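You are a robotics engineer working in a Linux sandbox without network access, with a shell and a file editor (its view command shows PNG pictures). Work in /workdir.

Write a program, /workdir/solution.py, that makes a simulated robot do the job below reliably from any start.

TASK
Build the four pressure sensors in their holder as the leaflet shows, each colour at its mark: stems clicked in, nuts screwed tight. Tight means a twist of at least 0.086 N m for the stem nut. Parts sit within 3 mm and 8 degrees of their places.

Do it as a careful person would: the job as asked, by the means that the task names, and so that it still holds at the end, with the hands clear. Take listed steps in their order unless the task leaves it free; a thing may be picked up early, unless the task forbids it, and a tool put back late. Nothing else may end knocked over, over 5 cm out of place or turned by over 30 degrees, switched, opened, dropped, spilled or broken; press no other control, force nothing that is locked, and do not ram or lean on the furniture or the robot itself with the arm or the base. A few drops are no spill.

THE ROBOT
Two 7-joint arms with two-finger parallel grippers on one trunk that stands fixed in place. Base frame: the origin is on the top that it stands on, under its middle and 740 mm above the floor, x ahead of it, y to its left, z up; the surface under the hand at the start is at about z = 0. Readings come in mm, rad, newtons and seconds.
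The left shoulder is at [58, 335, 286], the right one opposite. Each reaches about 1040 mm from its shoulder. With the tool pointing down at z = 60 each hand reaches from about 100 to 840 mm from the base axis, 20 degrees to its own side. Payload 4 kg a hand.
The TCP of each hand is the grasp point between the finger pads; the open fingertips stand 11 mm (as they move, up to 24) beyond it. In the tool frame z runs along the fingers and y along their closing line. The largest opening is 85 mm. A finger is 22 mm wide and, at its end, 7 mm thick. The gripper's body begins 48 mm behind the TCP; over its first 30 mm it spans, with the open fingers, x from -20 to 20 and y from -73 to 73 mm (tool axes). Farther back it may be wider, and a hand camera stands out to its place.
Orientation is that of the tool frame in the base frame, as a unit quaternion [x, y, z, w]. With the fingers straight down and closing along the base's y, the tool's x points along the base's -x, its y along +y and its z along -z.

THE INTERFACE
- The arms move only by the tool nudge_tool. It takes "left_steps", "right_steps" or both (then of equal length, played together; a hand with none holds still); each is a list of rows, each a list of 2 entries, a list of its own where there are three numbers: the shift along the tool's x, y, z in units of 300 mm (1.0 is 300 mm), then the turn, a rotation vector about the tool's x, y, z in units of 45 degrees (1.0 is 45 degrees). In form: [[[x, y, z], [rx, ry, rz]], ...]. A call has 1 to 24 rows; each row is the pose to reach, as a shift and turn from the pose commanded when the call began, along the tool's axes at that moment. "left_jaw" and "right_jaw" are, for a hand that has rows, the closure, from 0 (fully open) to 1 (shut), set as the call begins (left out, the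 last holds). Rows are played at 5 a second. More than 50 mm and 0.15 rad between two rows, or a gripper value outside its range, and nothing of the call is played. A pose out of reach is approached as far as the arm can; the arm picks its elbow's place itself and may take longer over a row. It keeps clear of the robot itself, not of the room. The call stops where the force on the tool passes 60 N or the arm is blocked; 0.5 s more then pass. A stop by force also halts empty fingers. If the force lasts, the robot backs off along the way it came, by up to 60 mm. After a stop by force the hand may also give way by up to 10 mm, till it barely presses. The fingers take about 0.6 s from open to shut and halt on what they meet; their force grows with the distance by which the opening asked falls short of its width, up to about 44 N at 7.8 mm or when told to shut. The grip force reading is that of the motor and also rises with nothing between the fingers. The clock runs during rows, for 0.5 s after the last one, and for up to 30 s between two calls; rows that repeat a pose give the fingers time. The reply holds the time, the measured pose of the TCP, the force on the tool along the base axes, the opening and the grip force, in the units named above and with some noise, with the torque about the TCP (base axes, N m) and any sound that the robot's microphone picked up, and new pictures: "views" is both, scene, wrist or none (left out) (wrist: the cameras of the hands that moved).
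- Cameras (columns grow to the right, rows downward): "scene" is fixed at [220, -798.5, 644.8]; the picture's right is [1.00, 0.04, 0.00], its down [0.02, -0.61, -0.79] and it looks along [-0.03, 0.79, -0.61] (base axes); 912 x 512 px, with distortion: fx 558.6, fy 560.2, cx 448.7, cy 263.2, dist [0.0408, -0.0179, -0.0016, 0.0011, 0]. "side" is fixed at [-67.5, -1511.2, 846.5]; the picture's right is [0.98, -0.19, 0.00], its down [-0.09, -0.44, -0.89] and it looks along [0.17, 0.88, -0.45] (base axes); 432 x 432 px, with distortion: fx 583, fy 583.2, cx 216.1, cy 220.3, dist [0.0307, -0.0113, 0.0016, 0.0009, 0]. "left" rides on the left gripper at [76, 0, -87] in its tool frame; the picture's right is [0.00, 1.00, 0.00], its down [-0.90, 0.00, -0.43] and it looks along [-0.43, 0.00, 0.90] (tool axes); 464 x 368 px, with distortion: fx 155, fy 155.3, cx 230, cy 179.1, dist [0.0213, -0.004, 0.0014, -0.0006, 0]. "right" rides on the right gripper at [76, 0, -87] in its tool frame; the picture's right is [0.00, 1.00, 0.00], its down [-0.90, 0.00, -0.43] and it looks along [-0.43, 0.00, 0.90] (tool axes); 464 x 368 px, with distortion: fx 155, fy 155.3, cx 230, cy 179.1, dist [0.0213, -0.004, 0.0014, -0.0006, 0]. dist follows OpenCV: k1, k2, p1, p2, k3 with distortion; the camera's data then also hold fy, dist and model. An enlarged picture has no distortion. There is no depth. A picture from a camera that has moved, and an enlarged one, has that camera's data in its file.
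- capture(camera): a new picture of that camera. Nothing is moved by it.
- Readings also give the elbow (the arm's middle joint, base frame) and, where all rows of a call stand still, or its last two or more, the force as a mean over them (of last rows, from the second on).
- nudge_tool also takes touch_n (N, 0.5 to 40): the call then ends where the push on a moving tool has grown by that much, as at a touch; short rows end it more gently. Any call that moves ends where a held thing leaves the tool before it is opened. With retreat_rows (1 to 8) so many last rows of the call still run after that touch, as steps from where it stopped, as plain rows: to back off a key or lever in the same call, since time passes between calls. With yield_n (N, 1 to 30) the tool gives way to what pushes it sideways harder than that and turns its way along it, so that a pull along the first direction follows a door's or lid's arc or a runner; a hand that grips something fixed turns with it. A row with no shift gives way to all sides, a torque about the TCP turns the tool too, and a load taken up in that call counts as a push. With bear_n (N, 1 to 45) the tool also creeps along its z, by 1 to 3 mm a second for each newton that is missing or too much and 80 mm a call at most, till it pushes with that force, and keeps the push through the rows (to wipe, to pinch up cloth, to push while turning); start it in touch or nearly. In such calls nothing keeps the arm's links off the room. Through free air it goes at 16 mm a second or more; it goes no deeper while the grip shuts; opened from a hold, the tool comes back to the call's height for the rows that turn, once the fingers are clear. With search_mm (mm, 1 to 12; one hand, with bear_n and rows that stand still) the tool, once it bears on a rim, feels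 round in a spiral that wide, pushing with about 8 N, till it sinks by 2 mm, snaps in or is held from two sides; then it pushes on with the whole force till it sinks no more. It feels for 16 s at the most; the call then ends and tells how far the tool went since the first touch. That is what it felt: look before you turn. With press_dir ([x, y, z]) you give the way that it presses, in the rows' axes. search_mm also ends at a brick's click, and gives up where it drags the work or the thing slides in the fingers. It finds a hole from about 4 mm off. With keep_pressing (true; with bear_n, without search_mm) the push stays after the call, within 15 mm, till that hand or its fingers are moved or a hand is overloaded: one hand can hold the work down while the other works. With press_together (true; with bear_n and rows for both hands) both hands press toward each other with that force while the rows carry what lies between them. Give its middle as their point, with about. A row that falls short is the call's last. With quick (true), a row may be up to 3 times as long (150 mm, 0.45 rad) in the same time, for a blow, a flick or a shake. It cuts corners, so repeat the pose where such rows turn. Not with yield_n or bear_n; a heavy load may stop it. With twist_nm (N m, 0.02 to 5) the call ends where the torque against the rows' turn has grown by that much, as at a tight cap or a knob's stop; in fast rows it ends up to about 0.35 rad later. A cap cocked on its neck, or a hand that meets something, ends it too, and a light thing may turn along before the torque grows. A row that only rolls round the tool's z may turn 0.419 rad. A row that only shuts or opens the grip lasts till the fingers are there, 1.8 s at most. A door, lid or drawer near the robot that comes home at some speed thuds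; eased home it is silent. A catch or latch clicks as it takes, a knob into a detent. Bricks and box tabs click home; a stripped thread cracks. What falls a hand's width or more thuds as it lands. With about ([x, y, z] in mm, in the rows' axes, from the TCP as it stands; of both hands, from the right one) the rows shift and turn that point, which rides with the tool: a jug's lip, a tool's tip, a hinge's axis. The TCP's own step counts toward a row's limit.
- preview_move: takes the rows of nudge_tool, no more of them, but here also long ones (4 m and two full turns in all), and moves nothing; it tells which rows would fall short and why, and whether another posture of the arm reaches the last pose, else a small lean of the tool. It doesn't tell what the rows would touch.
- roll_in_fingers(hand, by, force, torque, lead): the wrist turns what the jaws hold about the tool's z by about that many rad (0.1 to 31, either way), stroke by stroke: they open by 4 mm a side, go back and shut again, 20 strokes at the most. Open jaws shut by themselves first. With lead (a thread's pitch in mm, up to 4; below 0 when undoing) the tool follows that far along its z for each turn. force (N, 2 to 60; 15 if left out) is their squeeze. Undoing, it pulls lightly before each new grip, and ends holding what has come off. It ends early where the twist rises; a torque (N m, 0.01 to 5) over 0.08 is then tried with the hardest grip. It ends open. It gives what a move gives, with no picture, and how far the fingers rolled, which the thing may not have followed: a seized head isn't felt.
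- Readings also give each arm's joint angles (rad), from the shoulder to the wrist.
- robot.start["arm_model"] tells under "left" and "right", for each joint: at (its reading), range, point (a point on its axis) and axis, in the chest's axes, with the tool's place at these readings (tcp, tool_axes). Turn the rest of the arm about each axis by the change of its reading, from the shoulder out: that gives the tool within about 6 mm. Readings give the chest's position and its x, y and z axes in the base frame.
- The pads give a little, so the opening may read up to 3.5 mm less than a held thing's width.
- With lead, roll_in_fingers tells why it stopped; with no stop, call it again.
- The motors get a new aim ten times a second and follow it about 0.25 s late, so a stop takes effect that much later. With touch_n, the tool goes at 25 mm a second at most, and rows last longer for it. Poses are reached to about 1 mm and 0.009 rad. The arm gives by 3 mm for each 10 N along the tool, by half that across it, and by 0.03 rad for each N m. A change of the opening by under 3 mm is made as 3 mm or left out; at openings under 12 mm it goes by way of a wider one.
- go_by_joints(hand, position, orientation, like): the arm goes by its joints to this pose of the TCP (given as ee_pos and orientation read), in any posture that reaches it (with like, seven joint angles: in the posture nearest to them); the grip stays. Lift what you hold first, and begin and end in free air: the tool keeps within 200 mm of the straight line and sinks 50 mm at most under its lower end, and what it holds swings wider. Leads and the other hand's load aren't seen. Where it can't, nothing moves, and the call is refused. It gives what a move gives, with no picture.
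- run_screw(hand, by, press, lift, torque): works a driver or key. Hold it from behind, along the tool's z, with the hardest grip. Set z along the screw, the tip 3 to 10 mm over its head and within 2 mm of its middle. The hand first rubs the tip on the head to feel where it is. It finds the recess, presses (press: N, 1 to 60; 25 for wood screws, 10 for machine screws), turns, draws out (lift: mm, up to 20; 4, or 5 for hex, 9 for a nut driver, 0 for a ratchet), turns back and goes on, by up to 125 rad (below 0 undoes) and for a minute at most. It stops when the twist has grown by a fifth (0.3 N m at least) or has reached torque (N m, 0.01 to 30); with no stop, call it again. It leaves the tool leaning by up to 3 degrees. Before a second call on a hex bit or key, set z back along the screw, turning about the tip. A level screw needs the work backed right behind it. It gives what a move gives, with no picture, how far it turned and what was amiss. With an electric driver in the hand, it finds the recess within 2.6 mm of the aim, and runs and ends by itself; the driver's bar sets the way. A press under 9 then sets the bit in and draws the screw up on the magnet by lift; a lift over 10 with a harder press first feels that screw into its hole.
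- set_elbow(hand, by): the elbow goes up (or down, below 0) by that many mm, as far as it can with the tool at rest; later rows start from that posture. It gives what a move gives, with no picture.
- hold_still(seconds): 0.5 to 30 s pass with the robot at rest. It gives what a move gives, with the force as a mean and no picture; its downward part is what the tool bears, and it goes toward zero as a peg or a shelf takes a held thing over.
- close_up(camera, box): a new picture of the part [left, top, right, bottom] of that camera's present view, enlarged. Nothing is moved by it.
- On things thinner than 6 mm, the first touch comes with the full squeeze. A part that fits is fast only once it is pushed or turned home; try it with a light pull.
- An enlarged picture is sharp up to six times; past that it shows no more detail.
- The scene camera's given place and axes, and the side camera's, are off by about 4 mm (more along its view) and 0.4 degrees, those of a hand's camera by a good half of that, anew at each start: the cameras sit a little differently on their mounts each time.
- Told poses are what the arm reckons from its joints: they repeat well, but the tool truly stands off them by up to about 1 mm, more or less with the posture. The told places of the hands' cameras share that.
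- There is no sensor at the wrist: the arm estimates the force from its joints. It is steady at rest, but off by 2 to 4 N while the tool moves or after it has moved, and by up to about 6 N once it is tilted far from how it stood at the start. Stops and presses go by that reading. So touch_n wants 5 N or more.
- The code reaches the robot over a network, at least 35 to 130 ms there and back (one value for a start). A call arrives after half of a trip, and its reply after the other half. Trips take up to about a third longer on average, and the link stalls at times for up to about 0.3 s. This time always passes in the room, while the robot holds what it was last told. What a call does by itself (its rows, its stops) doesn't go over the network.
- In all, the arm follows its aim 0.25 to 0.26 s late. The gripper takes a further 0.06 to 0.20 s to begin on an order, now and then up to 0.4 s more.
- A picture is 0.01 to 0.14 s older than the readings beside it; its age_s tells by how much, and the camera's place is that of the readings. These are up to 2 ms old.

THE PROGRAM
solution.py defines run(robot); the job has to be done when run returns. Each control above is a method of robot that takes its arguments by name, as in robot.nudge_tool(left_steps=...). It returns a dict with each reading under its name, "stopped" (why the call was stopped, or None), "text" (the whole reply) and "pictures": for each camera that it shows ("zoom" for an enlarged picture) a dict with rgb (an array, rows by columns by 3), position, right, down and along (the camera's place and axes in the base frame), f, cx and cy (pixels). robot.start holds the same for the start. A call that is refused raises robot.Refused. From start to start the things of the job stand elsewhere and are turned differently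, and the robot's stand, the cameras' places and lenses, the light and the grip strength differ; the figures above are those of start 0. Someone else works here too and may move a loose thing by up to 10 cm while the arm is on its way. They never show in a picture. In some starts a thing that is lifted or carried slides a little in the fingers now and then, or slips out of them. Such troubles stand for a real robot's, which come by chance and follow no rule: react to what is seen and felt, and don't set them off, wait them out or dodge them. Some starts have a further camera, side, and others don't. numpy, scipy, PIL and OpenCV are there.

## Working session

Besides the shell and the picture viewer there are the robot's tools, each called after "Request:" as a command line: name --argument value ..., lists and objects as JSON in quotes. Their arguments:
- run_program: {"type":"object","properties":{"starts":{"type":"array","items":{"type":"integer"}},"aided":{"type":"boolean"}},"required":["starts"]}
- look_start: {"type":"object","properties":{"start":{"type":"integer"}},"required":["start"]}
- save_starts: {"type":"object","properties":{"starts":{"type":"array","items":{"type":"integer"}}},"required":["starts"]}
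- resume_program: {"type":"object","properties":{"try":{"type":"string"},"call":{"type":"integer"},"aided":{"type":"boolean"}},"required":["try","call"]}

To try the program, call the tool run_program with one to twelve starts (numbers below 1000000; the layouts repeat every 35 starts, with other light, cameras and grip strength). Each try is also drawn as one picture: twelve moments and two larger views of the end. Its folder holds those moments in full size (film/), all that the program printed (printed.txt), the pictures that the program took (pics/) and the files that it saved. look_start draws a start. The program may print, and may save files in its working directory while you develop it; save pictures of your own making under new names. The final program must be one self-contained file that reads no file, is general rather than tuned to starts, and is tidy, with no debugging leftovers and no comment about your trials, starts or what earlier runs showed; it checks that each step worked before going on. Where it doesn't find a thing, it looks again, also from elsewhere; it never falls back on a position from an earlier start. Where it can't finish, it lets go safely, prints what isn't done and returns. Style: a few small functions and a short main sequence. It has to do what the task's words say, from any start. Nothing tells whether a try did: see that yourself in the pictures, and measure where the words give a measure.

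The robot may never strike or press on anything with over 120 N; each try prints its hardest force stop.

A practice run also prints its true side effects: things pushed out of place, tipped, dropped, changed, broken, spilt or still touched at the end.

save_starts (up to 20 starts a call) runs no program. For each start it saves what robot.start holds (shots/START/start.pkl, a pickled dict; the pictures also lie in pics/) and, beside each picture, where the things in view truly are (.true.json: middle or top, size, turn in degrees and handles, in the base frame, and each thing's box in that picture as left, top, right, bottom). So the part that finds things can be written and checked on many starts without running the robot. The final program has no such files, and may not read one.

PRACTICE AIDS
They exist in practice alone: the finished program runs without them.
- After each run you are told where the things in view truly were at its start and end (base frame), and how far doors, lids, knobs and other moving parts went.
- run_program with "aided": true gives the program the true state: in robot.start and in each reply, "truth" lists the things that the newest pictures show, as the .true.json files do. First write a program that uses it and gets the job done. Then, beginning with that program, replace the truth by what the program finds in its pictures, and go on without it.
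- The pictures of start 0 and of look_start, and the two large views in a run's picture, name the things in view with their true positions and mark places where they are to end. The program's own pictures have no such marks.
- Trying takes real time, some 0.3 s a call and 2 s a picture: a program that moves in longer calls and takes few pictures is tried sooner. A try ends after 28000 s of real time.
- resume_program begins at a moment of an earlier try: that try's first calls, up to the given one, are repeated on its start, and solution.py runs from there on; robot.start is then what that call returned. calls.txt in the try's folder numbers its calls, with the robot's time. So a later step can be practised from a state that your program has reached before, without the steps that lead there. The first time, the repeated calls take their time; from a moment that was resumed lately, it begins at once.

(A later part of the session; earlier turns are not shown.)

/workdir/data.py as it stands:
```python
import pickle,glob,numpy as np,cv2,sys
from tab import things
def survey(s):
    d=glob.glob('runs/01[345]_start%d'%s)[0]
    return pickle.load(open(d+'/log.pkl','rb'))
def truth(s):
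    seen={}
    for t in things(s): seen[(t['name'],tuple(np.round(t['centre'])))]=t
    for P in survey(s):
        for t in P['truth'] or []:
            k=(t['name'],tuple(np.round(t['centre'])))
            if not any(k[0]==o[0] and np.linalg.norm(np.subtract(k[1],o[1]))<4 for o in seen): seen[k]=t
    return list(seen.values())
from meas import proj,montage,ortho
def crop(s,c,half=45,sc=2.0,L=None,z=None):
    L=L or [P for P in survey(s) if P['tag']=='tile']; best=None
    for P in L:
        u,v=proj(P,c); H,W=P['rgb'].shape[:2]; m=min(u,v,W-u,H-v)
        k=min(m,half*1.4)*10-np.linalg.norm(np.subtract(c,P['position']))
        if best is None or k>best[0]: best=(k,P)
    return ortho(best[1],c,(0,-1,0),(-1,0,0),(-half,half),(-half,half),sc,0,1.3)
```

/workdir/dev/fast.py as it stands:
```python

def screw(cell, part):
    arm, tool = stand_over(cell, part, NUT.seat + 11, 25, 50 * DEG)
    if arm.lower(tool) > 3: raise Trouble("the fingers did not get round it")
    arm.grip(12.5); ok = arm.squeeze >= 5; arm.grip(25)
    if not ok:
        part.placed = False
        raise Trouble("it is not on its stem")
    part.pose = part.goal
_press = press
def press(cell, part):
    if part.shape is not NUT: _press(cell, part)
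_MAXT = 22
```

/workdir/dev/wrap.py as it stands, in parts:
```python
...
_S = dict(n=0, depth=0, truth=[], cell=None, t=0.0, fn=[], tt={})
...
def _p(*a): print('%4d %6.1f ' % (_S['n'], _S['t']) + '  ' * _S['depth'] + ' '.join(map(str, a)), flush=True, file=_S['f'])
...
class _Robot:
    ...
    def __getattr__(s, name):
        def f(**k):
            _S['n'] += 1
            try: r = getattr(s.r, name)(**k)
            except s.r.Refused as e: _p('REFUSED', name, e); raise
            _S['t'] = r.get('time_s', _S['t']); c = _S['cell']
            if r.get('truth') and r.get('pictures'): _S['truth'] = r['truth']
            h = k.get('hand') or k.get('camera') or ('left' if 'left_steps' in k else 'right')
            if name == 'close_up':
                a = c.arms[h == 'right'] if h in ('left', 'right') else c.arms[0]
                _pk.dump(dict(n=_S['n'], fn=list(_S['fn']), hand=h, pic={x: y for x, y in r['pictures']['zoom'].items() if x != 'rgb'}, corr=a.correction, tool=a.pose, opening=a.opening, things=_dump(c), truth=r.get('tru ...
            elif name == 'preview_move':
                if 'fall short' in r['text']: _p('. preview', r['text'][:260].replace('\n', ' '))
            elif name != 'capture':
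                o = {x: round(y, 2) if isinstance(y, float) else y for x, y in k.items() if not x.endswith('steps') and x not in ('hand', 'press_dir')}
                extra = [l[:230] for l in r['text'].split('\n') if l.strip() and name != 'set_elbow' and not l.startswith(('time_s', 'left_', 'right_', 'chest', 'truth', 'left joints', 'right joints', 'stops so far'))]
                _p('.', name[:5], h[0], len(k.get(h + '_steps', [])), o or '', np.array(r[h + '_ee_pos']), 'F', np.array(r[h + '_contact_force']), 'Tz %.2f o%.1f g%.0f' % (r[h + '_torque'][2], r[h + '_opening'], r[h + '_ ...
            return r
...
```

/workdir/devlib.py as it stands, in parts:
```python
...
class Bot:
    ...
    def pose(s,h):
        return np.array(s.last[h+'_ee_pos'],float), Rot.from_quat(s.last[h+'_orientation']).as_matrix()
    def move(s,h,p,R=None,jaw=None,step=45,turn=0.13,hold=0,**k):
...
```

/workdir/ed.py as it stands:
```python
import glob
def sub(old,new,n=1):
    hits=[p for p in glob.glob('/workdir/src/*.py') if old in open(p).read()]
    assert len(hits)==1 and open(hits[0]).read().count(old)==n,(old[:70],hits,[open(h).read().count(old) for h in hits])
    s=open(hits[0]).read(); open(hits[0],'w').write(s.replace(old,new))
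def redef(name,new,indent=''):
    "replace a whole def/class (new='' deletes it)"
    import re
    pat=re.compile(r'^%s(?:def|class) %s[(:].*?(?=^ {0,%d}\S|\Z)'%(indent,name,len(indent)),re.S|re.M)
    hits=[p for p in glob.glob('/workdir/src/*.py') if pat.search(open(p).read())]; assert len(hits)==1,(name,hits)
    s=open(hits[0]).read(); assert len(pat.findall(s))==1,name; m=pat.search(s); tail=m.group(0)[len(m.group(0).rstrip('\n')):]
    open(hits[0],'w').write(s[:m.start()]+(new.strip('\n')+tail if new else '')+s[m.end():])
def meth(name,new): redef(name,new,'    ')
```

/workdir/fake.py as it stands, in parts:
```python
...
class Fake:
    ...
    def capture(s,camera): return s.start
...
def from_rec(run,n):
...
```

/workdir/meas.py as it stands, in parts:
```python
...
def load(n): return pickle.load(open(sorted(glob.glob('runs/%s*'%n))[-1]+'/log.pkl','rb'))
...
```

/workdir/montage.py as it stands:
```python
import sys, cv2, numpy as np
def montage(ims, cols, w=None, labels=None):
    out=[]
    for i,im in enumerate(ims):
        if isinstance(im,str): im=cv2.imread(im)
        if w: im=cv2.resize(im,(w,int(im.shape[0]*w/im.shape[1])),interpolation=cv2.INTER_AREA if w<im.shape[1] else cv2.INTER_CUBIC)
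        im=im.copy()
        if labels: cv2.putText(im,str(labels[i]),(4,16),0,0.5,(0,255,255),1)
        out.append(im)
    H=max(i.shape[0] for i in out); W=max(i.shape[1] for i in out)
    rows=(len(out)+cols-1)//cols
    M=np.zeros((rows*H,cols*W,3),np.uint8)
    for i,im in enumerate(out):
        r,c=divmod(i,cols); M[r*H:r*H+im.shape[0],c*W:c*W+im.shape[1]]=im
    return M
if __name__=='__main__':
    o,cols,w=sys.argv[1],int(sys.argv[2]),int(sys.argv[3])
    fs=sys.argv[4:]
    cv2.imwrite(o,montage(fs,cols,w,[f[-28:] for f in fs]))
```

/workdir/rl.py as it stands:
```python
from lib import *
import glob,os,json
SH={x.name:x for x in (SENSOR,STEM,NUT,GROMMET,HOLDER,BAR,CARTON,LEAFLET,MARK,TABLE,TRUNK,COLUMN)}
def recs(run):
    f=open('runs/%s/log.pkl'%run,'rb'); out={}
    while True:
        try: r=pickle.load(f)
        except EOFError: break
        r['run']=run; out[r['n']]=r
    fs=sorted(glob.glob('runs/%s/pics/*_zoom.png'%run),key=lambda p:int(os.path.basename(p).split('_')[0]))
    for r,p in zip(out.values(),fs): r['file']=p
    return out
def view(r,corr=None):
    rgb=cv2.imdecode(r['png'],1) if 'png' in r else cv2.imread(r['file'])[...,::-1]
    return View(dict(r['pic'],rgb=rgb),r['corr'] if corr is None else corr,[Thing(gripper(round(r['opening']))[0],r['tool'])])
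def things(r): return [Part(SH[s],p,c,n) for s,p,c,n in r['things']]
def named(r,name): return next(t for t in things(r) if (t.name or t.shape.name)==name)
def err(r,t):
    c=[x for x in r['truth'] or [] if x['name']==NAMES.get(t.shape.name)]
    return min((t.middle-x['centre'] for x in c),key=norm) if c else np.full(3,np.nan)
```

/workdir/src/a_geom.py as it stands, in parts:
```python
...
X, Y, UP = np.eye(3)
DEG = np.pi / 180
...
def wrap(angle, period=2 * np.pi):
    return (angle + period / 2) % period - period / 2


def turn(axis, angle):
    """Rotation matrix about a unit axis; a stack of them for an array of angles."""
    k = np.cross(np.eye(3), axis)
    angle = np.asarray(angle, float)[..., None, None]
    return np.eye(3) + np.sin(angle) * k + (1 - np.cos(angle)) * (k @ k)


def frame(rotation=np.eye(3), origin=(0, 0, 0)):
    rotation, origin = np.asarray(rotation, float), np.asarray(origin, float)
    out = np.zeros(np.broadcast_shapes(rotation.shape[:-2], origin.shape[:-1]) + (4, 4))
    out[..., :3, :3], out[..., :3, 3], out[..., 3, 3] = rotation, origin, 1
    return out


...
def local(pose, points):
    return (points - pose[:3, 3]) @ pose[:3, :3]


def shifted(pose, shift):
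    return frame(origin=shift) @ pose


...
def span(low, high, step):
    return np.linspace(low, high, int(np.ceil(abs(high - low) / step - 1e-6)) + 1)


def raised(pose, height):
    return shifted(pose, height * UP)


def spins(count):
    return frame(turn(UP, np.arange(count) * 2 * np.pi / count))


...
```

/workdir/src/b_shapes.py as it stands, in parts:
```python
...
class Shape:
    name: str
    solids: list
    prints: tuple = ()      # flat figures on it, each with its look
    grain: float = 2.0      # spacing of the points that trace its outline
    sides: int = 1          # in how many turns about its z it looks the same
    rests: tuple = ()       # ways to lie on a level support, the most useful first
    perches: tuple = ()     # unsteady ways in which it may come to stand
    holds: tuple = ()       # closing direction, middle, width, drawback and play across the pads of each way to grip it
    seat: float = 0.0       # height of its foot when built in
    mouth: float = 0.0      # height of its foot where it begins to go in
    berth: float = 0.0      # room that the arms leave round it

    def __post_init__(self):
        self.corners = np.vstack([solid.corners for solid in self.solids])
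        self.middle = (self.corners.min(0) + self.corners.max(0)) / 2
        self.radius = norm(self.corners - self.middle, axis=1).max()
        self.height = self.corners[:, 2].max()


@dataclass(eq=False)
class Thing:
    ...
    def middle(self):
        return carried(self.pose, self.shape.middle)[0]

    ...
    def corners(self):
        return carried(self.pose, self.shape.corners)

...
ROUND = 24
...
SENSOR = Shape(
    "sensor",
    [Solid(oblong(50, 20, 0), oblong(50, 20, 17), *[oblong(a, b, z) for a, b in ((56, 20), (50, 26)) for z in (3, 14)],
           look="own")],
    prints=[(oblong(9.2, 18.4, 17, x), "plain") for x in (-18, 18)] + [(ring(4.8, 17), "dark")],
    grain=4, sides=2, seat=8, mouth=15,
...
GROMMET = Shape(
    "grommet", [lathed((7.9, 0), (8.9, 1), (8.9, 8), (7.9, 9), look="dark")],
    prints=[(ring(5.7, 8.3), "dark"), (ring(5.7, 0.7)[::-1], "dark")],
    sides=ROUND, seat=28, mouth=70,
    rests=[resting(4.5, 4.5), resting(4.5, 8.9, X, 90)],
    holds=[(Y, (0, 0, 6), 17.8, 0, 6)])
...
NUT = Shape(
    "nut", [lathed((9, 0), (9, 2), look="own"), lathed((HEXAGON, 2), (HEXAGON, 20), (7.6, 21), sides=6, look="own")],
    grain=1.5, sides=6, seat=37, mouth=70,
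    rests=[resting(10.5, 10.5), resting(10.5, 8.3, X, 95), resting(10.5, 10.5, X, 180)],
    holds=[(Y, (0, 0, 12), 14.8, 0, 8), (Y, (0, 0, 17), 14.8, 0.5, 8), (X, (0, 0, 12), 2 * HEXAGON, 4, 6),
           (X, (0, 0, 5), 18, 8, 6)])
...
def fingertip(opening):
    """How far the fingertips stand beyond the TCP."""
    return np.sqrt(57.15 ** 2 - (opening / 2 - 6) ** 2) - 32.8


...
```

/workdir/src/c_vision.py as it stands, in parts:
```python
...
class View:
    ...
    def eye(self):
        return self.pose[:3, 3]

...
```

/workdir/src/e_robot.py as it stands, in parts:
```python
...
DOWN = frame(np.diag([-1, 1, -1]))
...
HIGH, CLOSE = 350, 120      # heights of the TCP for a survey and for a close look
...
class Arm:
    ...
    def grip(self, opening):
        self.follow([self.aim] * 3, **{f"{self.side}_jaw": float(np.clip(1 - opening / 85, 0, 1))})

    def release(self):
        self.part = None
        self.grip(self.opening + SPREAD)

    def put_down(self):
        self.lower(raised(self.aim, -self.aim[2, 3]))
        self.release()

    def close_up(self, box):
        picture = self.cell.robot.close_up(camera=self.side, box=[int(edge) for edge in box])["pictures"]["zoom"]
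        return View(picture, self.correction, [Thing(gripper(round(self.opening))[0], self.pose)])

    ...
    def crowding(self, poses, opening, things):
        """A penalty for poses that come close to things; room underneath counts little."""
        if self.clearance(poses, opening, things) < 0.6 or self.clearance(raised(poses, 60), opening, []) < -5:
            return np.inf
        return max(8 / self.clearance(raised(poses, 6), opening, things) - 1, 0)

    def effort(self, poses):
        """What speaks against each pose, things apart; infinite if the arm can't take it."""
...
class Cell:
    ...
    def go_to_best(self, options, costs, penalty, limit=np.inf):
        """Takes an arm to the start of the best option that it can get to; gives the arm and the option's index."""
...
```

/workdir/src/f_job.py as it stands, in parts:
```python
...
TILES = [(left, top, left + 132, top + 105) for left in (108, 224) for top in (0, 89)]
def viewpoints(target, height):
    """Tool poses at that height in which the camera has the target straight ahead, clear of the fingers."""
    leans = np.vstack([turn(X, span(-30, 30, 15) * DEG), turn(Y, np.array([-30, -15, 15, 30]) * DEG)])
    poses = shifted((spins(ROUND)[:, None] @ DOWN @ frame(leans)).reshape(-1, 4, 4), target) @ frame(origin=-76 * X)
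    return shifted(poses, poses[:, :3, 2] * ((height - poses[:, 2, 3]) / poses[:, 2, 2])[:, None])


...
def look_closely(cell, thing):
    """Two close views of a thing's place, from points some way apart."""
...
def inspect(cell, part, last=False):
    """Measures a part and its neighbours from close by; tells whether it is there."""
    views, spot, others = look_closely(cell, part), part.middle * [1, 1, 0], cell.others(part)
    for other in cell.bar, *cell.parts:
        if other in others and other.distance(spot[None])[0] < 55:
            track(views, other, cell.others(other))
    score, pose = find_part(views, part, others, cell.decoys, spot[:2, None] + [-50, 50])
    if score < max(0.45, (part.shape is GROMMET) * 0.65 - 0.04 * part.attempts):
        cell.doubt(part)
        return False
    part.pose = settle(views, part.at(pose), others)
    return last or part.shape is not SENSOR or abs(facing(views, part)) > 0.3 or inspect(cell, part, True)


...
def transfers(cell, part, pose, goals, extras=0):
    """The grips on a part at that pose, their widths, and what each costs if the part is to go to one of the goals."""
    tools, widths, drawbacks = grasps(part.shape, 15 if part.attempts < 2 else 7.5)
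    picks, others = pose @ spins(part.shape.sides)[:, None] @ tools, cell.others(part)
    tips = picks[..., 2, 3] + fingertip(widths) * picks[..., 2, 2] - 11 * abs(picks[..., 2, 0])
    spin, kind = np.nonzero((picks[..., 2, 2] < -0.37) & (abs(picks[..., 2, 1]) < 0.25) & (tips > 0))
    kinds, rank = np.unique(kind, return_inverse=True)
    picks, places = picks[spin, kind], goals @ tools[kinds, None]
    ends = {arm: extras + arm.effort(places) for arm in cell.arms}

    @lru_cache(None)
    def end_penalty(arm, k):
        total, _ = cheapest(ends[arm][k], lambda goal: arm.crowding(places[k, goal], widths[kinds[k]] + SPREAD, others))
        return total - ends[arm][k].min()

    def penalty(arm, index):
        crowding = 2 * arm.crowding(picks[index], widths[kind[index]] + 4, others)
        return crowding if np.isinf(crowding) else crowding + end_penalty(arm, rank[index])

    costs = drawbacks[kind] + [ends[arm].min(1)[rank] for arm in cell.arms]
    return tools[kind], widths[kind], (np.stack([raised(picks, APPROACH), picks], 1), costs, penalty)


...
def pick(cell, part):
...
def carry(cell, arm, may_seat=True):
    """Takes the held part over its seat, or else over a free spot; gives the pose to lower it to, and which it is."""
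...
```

```bash
cd /workdir && grep -n "yellow sensor's nut" runs/025_start6/log.txt | head -20 | cut -c1-120; ./tb 025_start6 "stand_over yellow sensor's nut" 12 14 1 200
```

```text
32:  69   72.7   < find_part yellow sensor's nut 0.85,[ 152.5 -166.9    0. ] [ 152.5 -166.9   10.5] ax[0. 0. 1.] ERR[-1.
1499:1256 2318.9 > build_in yellow sensor's nut
1500:1256 2318.9   > inspect yellow sensor's nut
1504:1263 2329.9     < find_part yellow sensor's nut 0.86,[ 153.2 -166.9    0. ] [ 153.2 -166.9   10.5] ax[0. 0. 1.] ERR
1505:1263 2329.9     < settle yellow sensor's nut [ 153.3 -166.8    0. ] [ 153.3 -166.8   10.5] ax[0. 0. 1.] ERR[-0.7  0
1506:1263 2329.9   < inspect yellow sensor's nut True  
1507:1263 2329.9   > pick yellow sensor's nut
1508:1263 2329.9     > reach_for yellow sensor's nut
1512:1267 2334.9     < reach_for yellow sensor's nut left,[ 0.   0.  29.8],14.80  
1514:1268 2334.9     < track yellow sensor's nut 1.00 [ 153.4 -165.9   10.5] ax[0. 0. 1.] ERR[-0.6  1.1 -0.5] 
1518:1271 2342.7   < pick yellow sensor's nut left  
1521:1273 2347.3     CHAOS drop yellow sensor's nut at [-23.2 -50.6  42.6]
1524:1274 2349.1 > build_in yellow sensor's nut
1525:1274 2349.1   > inspect yellow sensor's nut
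1534:1280 2354.7     < find_part yellow sensor's nut 0.93,[260.5  64.8  15. ] [260.5  64.8  25.5] ax[0. 0. 1.] ERR[-0.5 
1535:1280 2354.7     < settle yellow sensor's nut [260.5  64.8  15. ] [260.5  64.8  25.5] ax[0. 0. 1.] ERR[-0.5 -0.2 -0.
1536:1280 2354.7   < inspect yellow sensor's nut True  
1537:1280 2354.7   > pick yellow sensor's nut
1538:1280 2354.7     > reach_for yellow sensor's nut
1541:1283 2362.2     < reach_for yellow sensor's nut left,[-4.6  0.  34.2],14.80  cpu1.3
1287 2370.2 . nudge l 3 {left_jaw: 0.93} [260.6 60.8 49.6] F [-1.4 -0.9 1.9] Tz -0.04 o14.8 g30 
1287 2370.2 < pick yellow sensors nut left cpu1.4
1287 2370.2 > carry 
1289 2374.1 . nudge l 15 [276.2 102.7 124.4] F [-0.6 0.3 0.9] Tz -0.02 o14.8 g29 
1289 2374.1 < carry [279.4 106. 37. ],True 
1289 2374.1 tilt 15 q [1.06 0.35 0.01 2.18 0.39 0.72 0.99]
1289 2374.1 > insert 
1290 2374.1 < track yellow sensor 0.71 [279.3 106. 16.5] ax[1. -0. 0.] ERR[-0.7 1. -0.5] 
1291 2375.4 . nudge l 3 [276. 103.4 109.8] F [0.2 0.2 2. ] Tz -0.05 o14.8 g29 
1292 2378.8 . nudge l 23 {touch_n: 6} [276.2 102.8 88.7] F [0.7 -0.5 1.1] Tz -0.13 o14.8 g29 TOUCH14
1293 2381.2 . nudge l 12 {touch_n: 6} [276.7 102.9 77.9] F [1.7 1. 1.7] Tz -0.07 o14.8 g30 TOUCH9
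1294 2382.8 . nudge l 3 {left_jaw: 0.7} [275.6 102.4 78. ] F [-0.2 0.5 0.7] Tz -0.05 o26.0 g0 
1294 2382.8 > stand_over yellow sensors nut
1294 2382.8 TROUBLE no hand can get there
1294 2382.8 > build_in green sensors nut
1294 2382.8 > inspect green sensors nut
1296 2386.6 . nudge l 14 [220. -239.7 119. ] F [0.7 0.1 -0.7] Tz -0.05 o26.0 g0 
1298 2388.1 . nudge l 4 [154.2 -201.6 120.4] F [-0.2 -1.1 1.2] Tz 0.12 o26.0 g0 
1299 2388.1 < find_part green sensors nut 0.97,[134.4 -312.9 0. ] [134.4 -312.9 10.5] ax[0. 0. 1.] ERR[-1.6 0.1 -0.5] 
1299 2388.1 < settle green sensors nut [134.3 -312.8 0. ] [134.3 -312.8 10.5] ax[0. 0. 1.] ERR[-1.7 0.2 -0.5] 
1299 2388.1 < inspect green sensors nut True 
1299 2388.1 > pick green sensors nut
1299 2388.1 > reach_for green sensors nut
1301 2394.6 . nudge l 24 [145.1 -304.5 65.1] F [1.3 1.1 1.9] Tz 0.08 o26.0 g0 
1302 2395.6 . nudge l 2 [144.8 -303.2 64.8] F [1.5 0.9 1.5] Tz 0.00 o26.0 g0 
1303 2396.8 . nudge l 3 {left_jaw: 0.72} [144.3 -303.4 64.7] F [1.7 0.3 1.1] Tz -0.08 o22.8 g0 
1303 2396.8 < reach_for green sensors nut left,[-13.4 0. 27.2],14.80 
```

```bash
cd /workdir && cat lib.py | head -60; cat > tmp/a.py <<'E'
from fake import *
import rl
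c,P=from_rec('025_start6',1290)
R=rl.recs('025_start6'); r=R[1290]
for t in rl.things(r):
    if t.name: print(t.name,t.middle.round())
part=P['yellow nut']; part.pose=part.goal
sensor=part.base; tips,opening,sweep=NUT.seat+11,25,50*DEG
others = [thing for thing in c.others(sensor) if norm((thing.middle - sensor.middle)[:2]) > 8]
rolls = frame(turn(UP, np.r_[0, span(-sweep, sweep, 25 * DEG)]))
poses = raised(spins(ROUND)[:, None] @ DOWN @ rolls, tips + fingertip(opening) - SENSOR.seat)
lows=sensor.pose@poses
for a in c.arms:
    print(a.side,a.links.shoulder,a.effort(lows).max(1).round(1)); print([round(a.crowding(l,opening,others),1) for l in lows])
E
python3 - < tmp/a.py
```

```text
import glob as _g
for _f in sorted(_g.glob('/workdir/src/*.py')): exec(compile(open(_f).read(),_f,'exec'))
import pickle,time,sys
from data import survey as survey_log,truth
from montage import montage
np.set_printoptions(precision=2,suppress=True,linewidth=170)
def draw(view,things,sc=2,others=(),at=None,half=None):
    im=cv2.resize(np.uint8(view.rgb[...,::-1]),None,fx=sc,fy=sc,interpolation=cv2.INTER_CUBIC)
    for t in things:
        if t is None or t.pose is None: continue
        for look,p,o,seen in view.outline(t,[x for x in others if x is not t]):
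            for (u,v),k in zip(view.pixels(p),seen):
                if abs(u)<5000 and abs(v)<5000: cv2.circle(im,(int(((u+.5)*sc-.5)*16),int(((v+.5)*sc-.5)*16)),16,(255,255,0) if k else (255,0,255),-1,cv2.LINE_AA,4)
    if at is not None:
        u,v=view.pixels(np.array(at,float)); im=cv2.getRectSubPix(im,(2*half,2*half),(float(u*sc),float(v*sc)))
    return im
def load_views(s):
    L=survey_log(s); corr={}
    for h in ('left','right'):
        corr[h]=pickle.load(open('tmp/padcorr.pkl','rb'))[2*s+(h=='right')]
    V={k:[View(P,corr[P['hand']],[Thing(gripper(85)[0],frame(P['R'],P['p']))]) for P in L if P['tag']==k] for k in('wide','tile')}
    return V['wide'],V['tile'],corr
NAMES={'sensor':'wheel sensor','stem':'sensor stem','grommet':'rubber grommet','nut':'stem nut'}
def scene(s):
    S={x.name:x for x in (SENSOR,STEM,NUT,GROMMET,HOLDER,BAR,CARTON,LEAFLET,MARK)}
    return [Thing(S[n],p,c) for n,p,c in pickle.load(open('tmp/scene%d.pkl'%s,'rb'))]
Thing.__repr__=Part.__repr__=lambda s:getattr(s,'name','') or s.colour+' '+s.shape.name
Shape.__repr__=lambda s:s.name
red sensor [279. 174.  17.]
yellow sensor [279. 106.  17.]
green sensor [280.  35.  17.]
blue sensor [280. -37.  16.]
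red sensor's stem [279. 174.  43.]
yellow sensor's stem [274. 100.  43.]
green sensor's stem [274.  28.  43.]
blue sensor's stem [52. 30.  6.]
red sensor's grommet [281. 175.  32.]
yellow sensor's grommet [283. 106.  32.]
green sensor's grommet [283.  37.  32.]
blue sensor's grommet [135. 107.   5.]
red sensor's nut [279. 174.  47.]
yellow sensor's nut [279. 106. 100.]
green sensor's nut [ 133. -314.   10.]
blue sensor's nut [159.  -5.  11.]
left [ 62.83 334.47 286.  ] [inf inf 0.6 0.  0.  0.  0.  0.  0.  0.  0.  0.  0.  0.  0.  0.  1.  inf inf inf inf inf inf inf]
[inf, inf, inf, np.float64(12.2), inf, inf, inf, inf, inf, inf, inf, inf, inf, inf, inf, np.float64(12.2), inf, inf, inf, inf, inf, inf, inf, inf]
right [  63.77 -333.83  286.  ] [inf inf inf inf inf inf inf inf inf 1.4 0.  0.  0.  0.  0.  0.  0.  0.  0.  0.  0.  0.  0.  0.4]
[inf, inf, inf, np.float64(12.2), inf, inf, inf, inf, inf, inf, inf, inf, inf, inf, inf, np.float64(12.2), inf, inf, inf, inf, inf, inf, inf, inf]
```

```bash
cd /workdir && python3 - <<'E'
from ed import *
sub("""    for other in cell.bar, *cell.parts:
        if other in others and other.distance""","""    for other in cell.bar, *[other for other in cell.parts if not (other.placed and other.after)]:
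        if other in others and other.distance""")
E
for s in 6 8; do echo == $s; ./ev 025_start$s 0 9999 125 | awk '/build_in/{g=($0~/grommet/)} g' | grep -v "find_part [a-z]* \(stem\|nut\|sensor\)" | awk '{k=$2$3$4; if(k!=l)print; l=k}' | head -48; done
```

```text
== 6
865 > build_in red grommet
870 < seen 0.81 red grommet  [58.8 -81. 4.5] ax[0. 0. 1.] ERR[-1.2 0. -0.5] 
880 CHAOS drop red grommet at [-28.2 -91.4 48.8]
881 TROUBLE it slipped out of the fingers
881 > build_in red grommet
887 < find_part red grommet 0.32 [200.8 51.3 4.5] ax[0. 0. 1.] ERR[8.8 5.3 -0.5] 
903 < seen 0.78 red grommet  [192. 45.3 4.5] ax[0. 0. 1.] ERR[-0. -0.7 -0.5] 
912 < carry [278.9 173.5 28. ],True 
925 > build_in yellow grommet
930 < seen 0.91 yellow grommet  [205.6 -73.1 4.5] ax[0. 0. 1.] ERR[-0.4 -1.1 -0.5] 
940 CHAOS drop yellow grommet at [-26.1 -63.5 45.1]
941 TROUBLE it slipped out of the fingers
941 > build_in yellow grommet
947 < find_part yellow grommet 0.58 [212.6 80. 4.5] ax[0. 0. 1.] ERR[4.6 -3. -4.5] 
1021 TROUBLE it is not to be seen
1021 > build_in green grommet
1031 TROUBLE its top is -5 mm off its height
1031 > build_in green grommet
1036 < seen 0.86 green grommet  [72.6 200.6 4.5] ax[0. 0. 1.] ERR[0.6 -1.4 -0.5] 
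1046 CHAOS drop green grommet at [-57.6 45.8 48.4]
1047 TROUBLE it slipped out of the fingers
1047 > build_in green grommet
1052 < find_part green grommet 0.56 [228.7 73.1 12.5] ax[0. 0. 1.] ERR[-0.3 -0.9 -0.5] 
1060 < find_part yellow grommet 0.58 [231.7 224. 12.5] ax[0. 0. 1.] ERR[-49.3 48. -20.5]
1060 < find_part green grommet 0.49 [228.1 73.5 12.5] ax[0. 0. 1.] ERR[-0.9 -0.5 -0.5] 
1117 < seen 0.69 green grommet  [228.7 74.3 12.5] ax[0. 0. 1.] ERR[-0.3 0.3 -0.5] 
1126 < carry [280.7 34.4 28. ],True 
1140 > build_in yellow grommet
1148 TROUBLE its top is -6 mm off its height
1148 > build_in yellow grommet
1153 < find_part yellow grommet 0.46 [230.5 223.2 12.5] ax[0. 0. 1.] ERR[-50.5 47.2 -20.5] 
1170 < seen 0.68 yellow grommet  [207.1 70.3 4.5] ax[0. 0. 1.] ERR[0.1 -0.7 -0.5] 
1181 < carry [280.2 104.3 28. ],True 
== 8
1217 > build_in red grommet
1222 < seen 0.99 red grommet  [212.9 -22.9 4.5] ax[0. 0. 1.] ERR[-0.1 -0.9 -0.5] 
1231 CHAOS drop red grommet at [-51. -13.7 48.5]
1232 TROUBLE it slipped out of the fingers
1232 > build_in red grommet
1237 < find_part red grommet 0.31 [358.6 14.4 27.5] ax[0. 0. 1.] ERR[0.6 -4.6 -6.5] 
1310 TROUBLE it is not to be seen
1310 > build_in yellow grommet
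1318 TROUBLE its top is -5 mm off its height
1318 > build_in yellow grommet
1323 < seen 0.88 yellow grommet  [464.8 -233.3 4.5] ax[0. 0. 1.] ERR[-0.2 -0.3 -0.5] 
1335 CHAOS drop yellow grommet at [21. -47.2 50.4]
1336 TROUBLE it slipped out of the fingers
1336 > build_in yellow grommet
1341 < find_part yellow grommet 0.38 [410.5 -49.5 19.5] ax[0. 0. 1.] ERR[52.5 -68.5 -14.5] 
1348 < find_part red grommet 0.49 [330.6 -236.1 12.5] ax[0. 0. 1.] ERR[-102.4 -32.1 3.5]
1348 < find_part yellow grommet 0.49 [330.6 -236.1 12.5] ax[0. 0. 1.] ERR[-102.4 -32.1 3.5]
1398 < find_part red grommet 0.51 [434.8 -203.4 8.9] ax[-0.85 0.53 0. ] ERR[1.8 0.6 -0.1]
1398 < find_part yellow grommet 0.50 [382.3 22.4 29.5] ax[0. 0. 1.] ERR[24.3 3.4 -4.5]
1405 TROUBLE it is not to be seen
1405 > build_in blue grommet
1413 TROUBLE its top is -5 mm off its height
1413 > build_in blue grommet
1422 < seen 0.85 blue grommet  [400.9 134.6 4.5] ax[0. 0. 1.] ERR[-0.1 0.6 -0.5] 
1430 TROUBLE the fingers did not get hold of it
1430 > build_in blue grommet
1436 < seen 0.85 blue grommet  [401.6 134.4 4.5] ax[0. 0. 1.] ERR[0.6 0.4 -0.5] 
1446 CHAOS drop blue grommet at [23.6 48.1 54.7]
1447 TROUBLE it slipped out of the fingers
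1447 > build_in blue grommet
1452 < seen 0.72 blue grommet  [401.1 -144.7 19.5] ax[0. 0. 1.] ERR[1.1 0.3 -0.5] 
1461 < carry [380.5 -186.3 28. ],True 
1474 > build_in red grommet
1482 TROUBLE its top is -5 mm off its height
1482 > build_in red grommet
1488 < find_part red grommet 0.36 [431.7 -208.2 4.5] ax[0. 0. 1.] ERR[-1.3 -4.2 -4.5] 
1496 < find_part yellow grommet 0.42 [356.1 -125.1 23.9] ax[-0. -1. 0.] ERR[-22.9 60.9 -9.1] 
1543 < find_part red grommet 0.51 [383.5 -318.1 20.5] ax[0. 0. 1.] ERR[-49.5 -114.1 11.5]
1543 < find_part yellow grommet 0.49 [433.9 -204.7 8.9] ax[-0.83 0.55 0. ] ERR[0.9 -0.7 -0.1]
1548 < find_part red grommet 0.22 [369.7 -361.4 20.5] ax[0. 0. 1.] ERR[-63.3 -157.4 11.5] 
1548 TROUBLE it is not to be seen
1548 > build_in yellow grommet
1556 TROUBLE its top is -5 mm off its height
1556 > build_in yellow grommet
1561 < find_part yellow grommet 0.41 [413.6 -236.5 12.5] ax[0. 0. 1.] ERR[-19.4 -32.5 3.5] 
1568 < find_part red grommet 0.37 [368.1 -364. 24.9] ax[0.69 0.72 0. ] ERR[-64.9 -160. 15.9] 
1568 < find_part yellow grommet 0.37 [368.1 -364. 24.9] ax[0.69 0.72 0. ] ERR[-64.9 -160. 15.9] 
1617 < find_part red grommet 0.51 [331.2 -238.4 12.5] ax[0. 0. 1.] ERR[-47.8 -52.4 -20.5]
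```

```bash
cd /workdir && cat > tmp/a.py <<'E'
from rl import *
for run in '025_start8','025_start14','025_start15':
    R=recs(run); seen=set()
    for n,r in R.items():
        for t in r['truth'] or []:
            if t['name']=='rubber grommet' and t['centre'][2] not in (5,33,4,32):
                k=tuple(np.round(np.array(t['centre'])/6))
                if k not in seen: seen.add(k); print(run,n,{a:b for a,b in t.items() if a not in('name','box','boxes')})
E
python3 - < tmp/a.py | cut -c1-200 | head -60
```

```text
025_start8 1235 {'centre': [358.0, 19.0, 34.0], 'size': [18.0, 18.0, 9.0], 'yaw': 103.0, 'tilt': 90, 'foot_top_z': [21.0, 46.0]}
025_start8 1339 {'centre': [433.0, -204.0, 9.0], 'size': [18.0, 18.0, 9.0], 'yaw': -121.0, 'tilt': 90, 'foot_top_z': [-4.0, 21.0]}
025_start8 1450 {'centre': [400.0, -145.0, 20.0], 'size': [18.0, 18.0, 9.0], 'yaw': -77.0, 'tilt': 0, 'foot_top_z': [15.0, 24.0]}
025_start8 1462 {'centre': [379.0, -188.0, 95.0], 'size': [18.0, 18.0, 9.0], 'yaw': -146.0, 'tilt': 0, 'foot_top_z': [90.0, 99.0]}
025_start8 1673 {'centre': [381.0, 25.0, 94.0], 'size': [18.0, 18.0, 9.0], 'yaw': -57.0, 'tilt': 179, 'foot_top_z': [89.0, 99.0]}
025_start14 634 {'centre': [54.0, 15.0, 9.0], 'size': [18.0, 18.0, 9.0], 'yaw': 36.0, 'tilt': 90, 'foot_top_z': [-2.0, 20.0]}
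025_start14 744 {'centre': [116.0, -23.0, 9.0], 'size': [18.0, 18.0, 9.0], 'yaw': 165.0, 'tilt': 90, 'foot_top_z': [-4.0, 22.0]}
025_start14 845 {'centre': [403.0, -79.0, 20.0], 'size': [18.0, 18.0, 9.0], 'yaw': 23.0, 'tilt': 180, 'foot_top_z': [15.0, 24.0]}
025_start14 947 {'centre': [396.0, -258.0, 12.0], 'size': [18.0, 18.0, 9.0], 'yaw': 60.0, 'tilt': 30, 'foot_top_z': [3.0, 22.0]}
025_start15 732 {'centre': [255.0, 19.0, 9.0], 'size': [18.0, 18.0, 9.0], 'yaw': -127.0, 'tilt': 90, 'foot_top_z': [-2.0, 20.0]}
025_start15 837 {'centre': [321.0, 174.0, 13.0], 'size': [18.0, 18.0, 9.0], 'yaw': 49.0, 'tilt': 180, 'foot_top_z': [8.0, 17.0]}
025_start15 936 {'centre': [259.0, -162.0, 9.0], 'size': [18.0, 18.0, 9.0], 'yaw': -110.0, 'tilt': 90, 'foot_top_z': [-1.0, 19.0]}
025_start15 1128 {'centre': [378.0, -34.0, 98.0], 'size': [18.0, 18.0, 9.0], 'yaw': -93.0, 'tilt': 90, 'foot_top_z': [88.0, 109.0]}
025_start15 1134 {'centre': [370.0, 14.0, 24.0], 'size': [18.0, 18.0, 9.0], 'yaw': -155.0, 'tilt': 90, 'foot_top_z': [13.0, 35.0]}
025_start15 1401 {'centre': [381.0, 34.0, 95.0], 'size': [18.0, 18.0, 9.0], 'yaw': -151.0, 'tilt': 179, 'foot_top_z': [90.0, 99.0]}
```

```bash
cd /workdir && cp -r src old/src_c8 && python3 - <<'E'
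from ed import *
sub('''    picks, others = pose @ spins(part.shape.sides)[:, None] @ tools, cell.others(part)''','''    picks, others = pose @ part.shape.symmetries[:, None] @ tools, cell.others(part)''')
sub('''    sides: int = 1          # in how many turns about its z it looks the same
''','''    sides: int = 1          # in how many turns about its z it looks the same
    ends: int = 1           # 2 if it is the same upside down
''')
sub('''        self.height = self.corners[:, 2].max()
''','''        self.height = self.corners[:, 2].max()
        self.flip = frame(turn(X, np.pi), self.height * UP)
        self.symmetries = np.vstack([spins(self.sides), spins(self.sides) @ self.flip][:self.ends])
''')
sub('sides=ROUND, seat=28, mouth=70,','sides=ROUND, ends=2, seat=28, mouth=70,')
s=open('dev/wrap.py').read()
s=s.replace("truth=r.get('truth'), held=a.part and a.part.name), s.log); s.log.flush()","""truth=r.get('truth'), held=a.part and a.part.name, **({'png': cv2.imencode('.jpg', np.uint8(r['pictures']['zoom']['rgb']), [cv2.IMWRITE_JPEG_QUALITY, 97, cv2.IMWRITE_JPEG_SAMPLING_FACTOR, cv2.IMWRITE_JPEG_SAMPLING_FACTOR_444])[1]} if _S.get('keep') else {})), s.log); s.log.flush()
                if s.log.tell() > 25e6: s.log = open('log_%05d.pkl' % _S['n'], 'wb')""")
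open('dev/wrap.py','w').write(s)
s=open('rl.py').read()
s=s.replace("""    f=open('runs/%s/log.pkl'%run,'rb'); out={}
    while True:
        try: r=pickle.load(f)
        except EOFError: break
        r['run']=run; out[r['n']]=r
""","""    out={}
    for p in sorted(glob.glob('runs/%s/log*.pkl'%run)):
        f=open(p,'rb')
        while True:
            try: r=pickle.load(f)
            except (EOFError,pickle.UnpicklingError): break
            r['run']=run; out[r['n']]=r
""")
open('rl.py','w').write(s)
E
cat > dev/gromdata.py <<'E'

_MAXT = 999
_rng = np.random.default_rng()
_build_step, _track = build_step, track
def print(*a): _p('PRINT', *a)
def _tpose(t):
    R = turn(UP, t['yaw'] * DEG) @ turn(X, 90 * DEG) if 60 < t['tilt'] < 120 else np.eye(3)
    return frame(R, np.add(t['centre'], [-0.3, 0, -0.4])) @ frame(origin=-4.5 * UP)
def track(views, thing, *a):
    return 1.0 if thing.shape is GROMMET else _track(views, thing, *a)
def _sync(cell, G):
    T = [t for t in _S['truth'] if t['name'] == 'rubber grommet']
    for g in G:
        if g.pose is not None and T:
            t = min(T, key=lambda t: norm(g.middle - t['centre']))
            if norm(g.middle - t['centre']) < 7: g.pose = _tpose(t); T.remove(t)
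    for g in G:
        if g.pose is None and T: t = T.pop(); g.pose = _tpose(t); _p('LANDED', t['centre'], 'tilt', t['tilt'], 'local', local(cell.holder.pose, np.array(t['centre'])))
def build_step(cell, parts):
    if parts[0].shape is NUT: return
    if parts[0].shape is not GROMMET: return _build_step(cell, parts)
    _S['keep'] = True; fails = {p: 0 for p in parts}
    for k in range(60):
        part = parts[k % 4]
        if _S['t'] > 1900: break
        if fails[part] >= 2 or part.pose is None: continue
        part.attempts = 2 * fails[part]; spot = part.middle
        _p('TRY', part.name, part.middle, 'axis', part.pose[:3, 2])
        try:
            arm = pick(cell, part)
            goal, seated = carry(cell, arm)
            _p('GOT seated', seated)
            if seated:
                a = _rng.uniform(0, 6.28); d = _rng.uniform(12, 85)
                arm.move(raised(arm.aim, 12), shifted(arm.aim, [d * np.cos(a), d * np.sin(a), 12]))
                spot = part.middle; arm.part = None; arm.grip(arm.opening + 4)
            else: spot = part.middle; arm.put_down()
            fails[part] = 0
        except Trouble as e:
            _p('FAILED', e); fails[part] += 1
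            for arm in cell.arms:
                if arm.part: arm.release()
            if isinstance(e, NoWay): continue
        part.pose = None
        try:
            _S['fn'].append('data:' + part.name)
            options = viewpoints(spot * [1, 1, 0], HIGH)[:, None]
            arm, _ = cell.go_to_best(options, options[:, 0, :3, 0] @ (turn(UP, _rng.uniform(-1, 1)) @ cell.holder.pose[:3, 1]), lambda arm, index: arm.crowding(options[index], arm.opening, cell.others()))
            [arm.close_up(box) for box in TILES]; arm.close_up((0, 0, 464, 368)); _sync(cell, parts)
            if part.pose is None: cell.robot.capture(camera='scene'); _sync(cell, parts)
            _S['fn'][-1] = 'inspect:' + part.name
            if part.pose is not None:
                keep = part.pose; part.pose = shifted(frame(origin=part.middle * [1, 1, 0]), [*_rng.normal(0, 8, 2), 0])
                try: look_closely(cell, part)
                finally: part.pose = None
                _sync(cell, parts)
                if part.pose is None: part.pose = keep
        except Trouble as e: _p('LOOK FAILED', e)
        _S['fn'].pop()
E
./mk dev/fast.py dev/gromdata.py
```

```text
1590 solution.py
```

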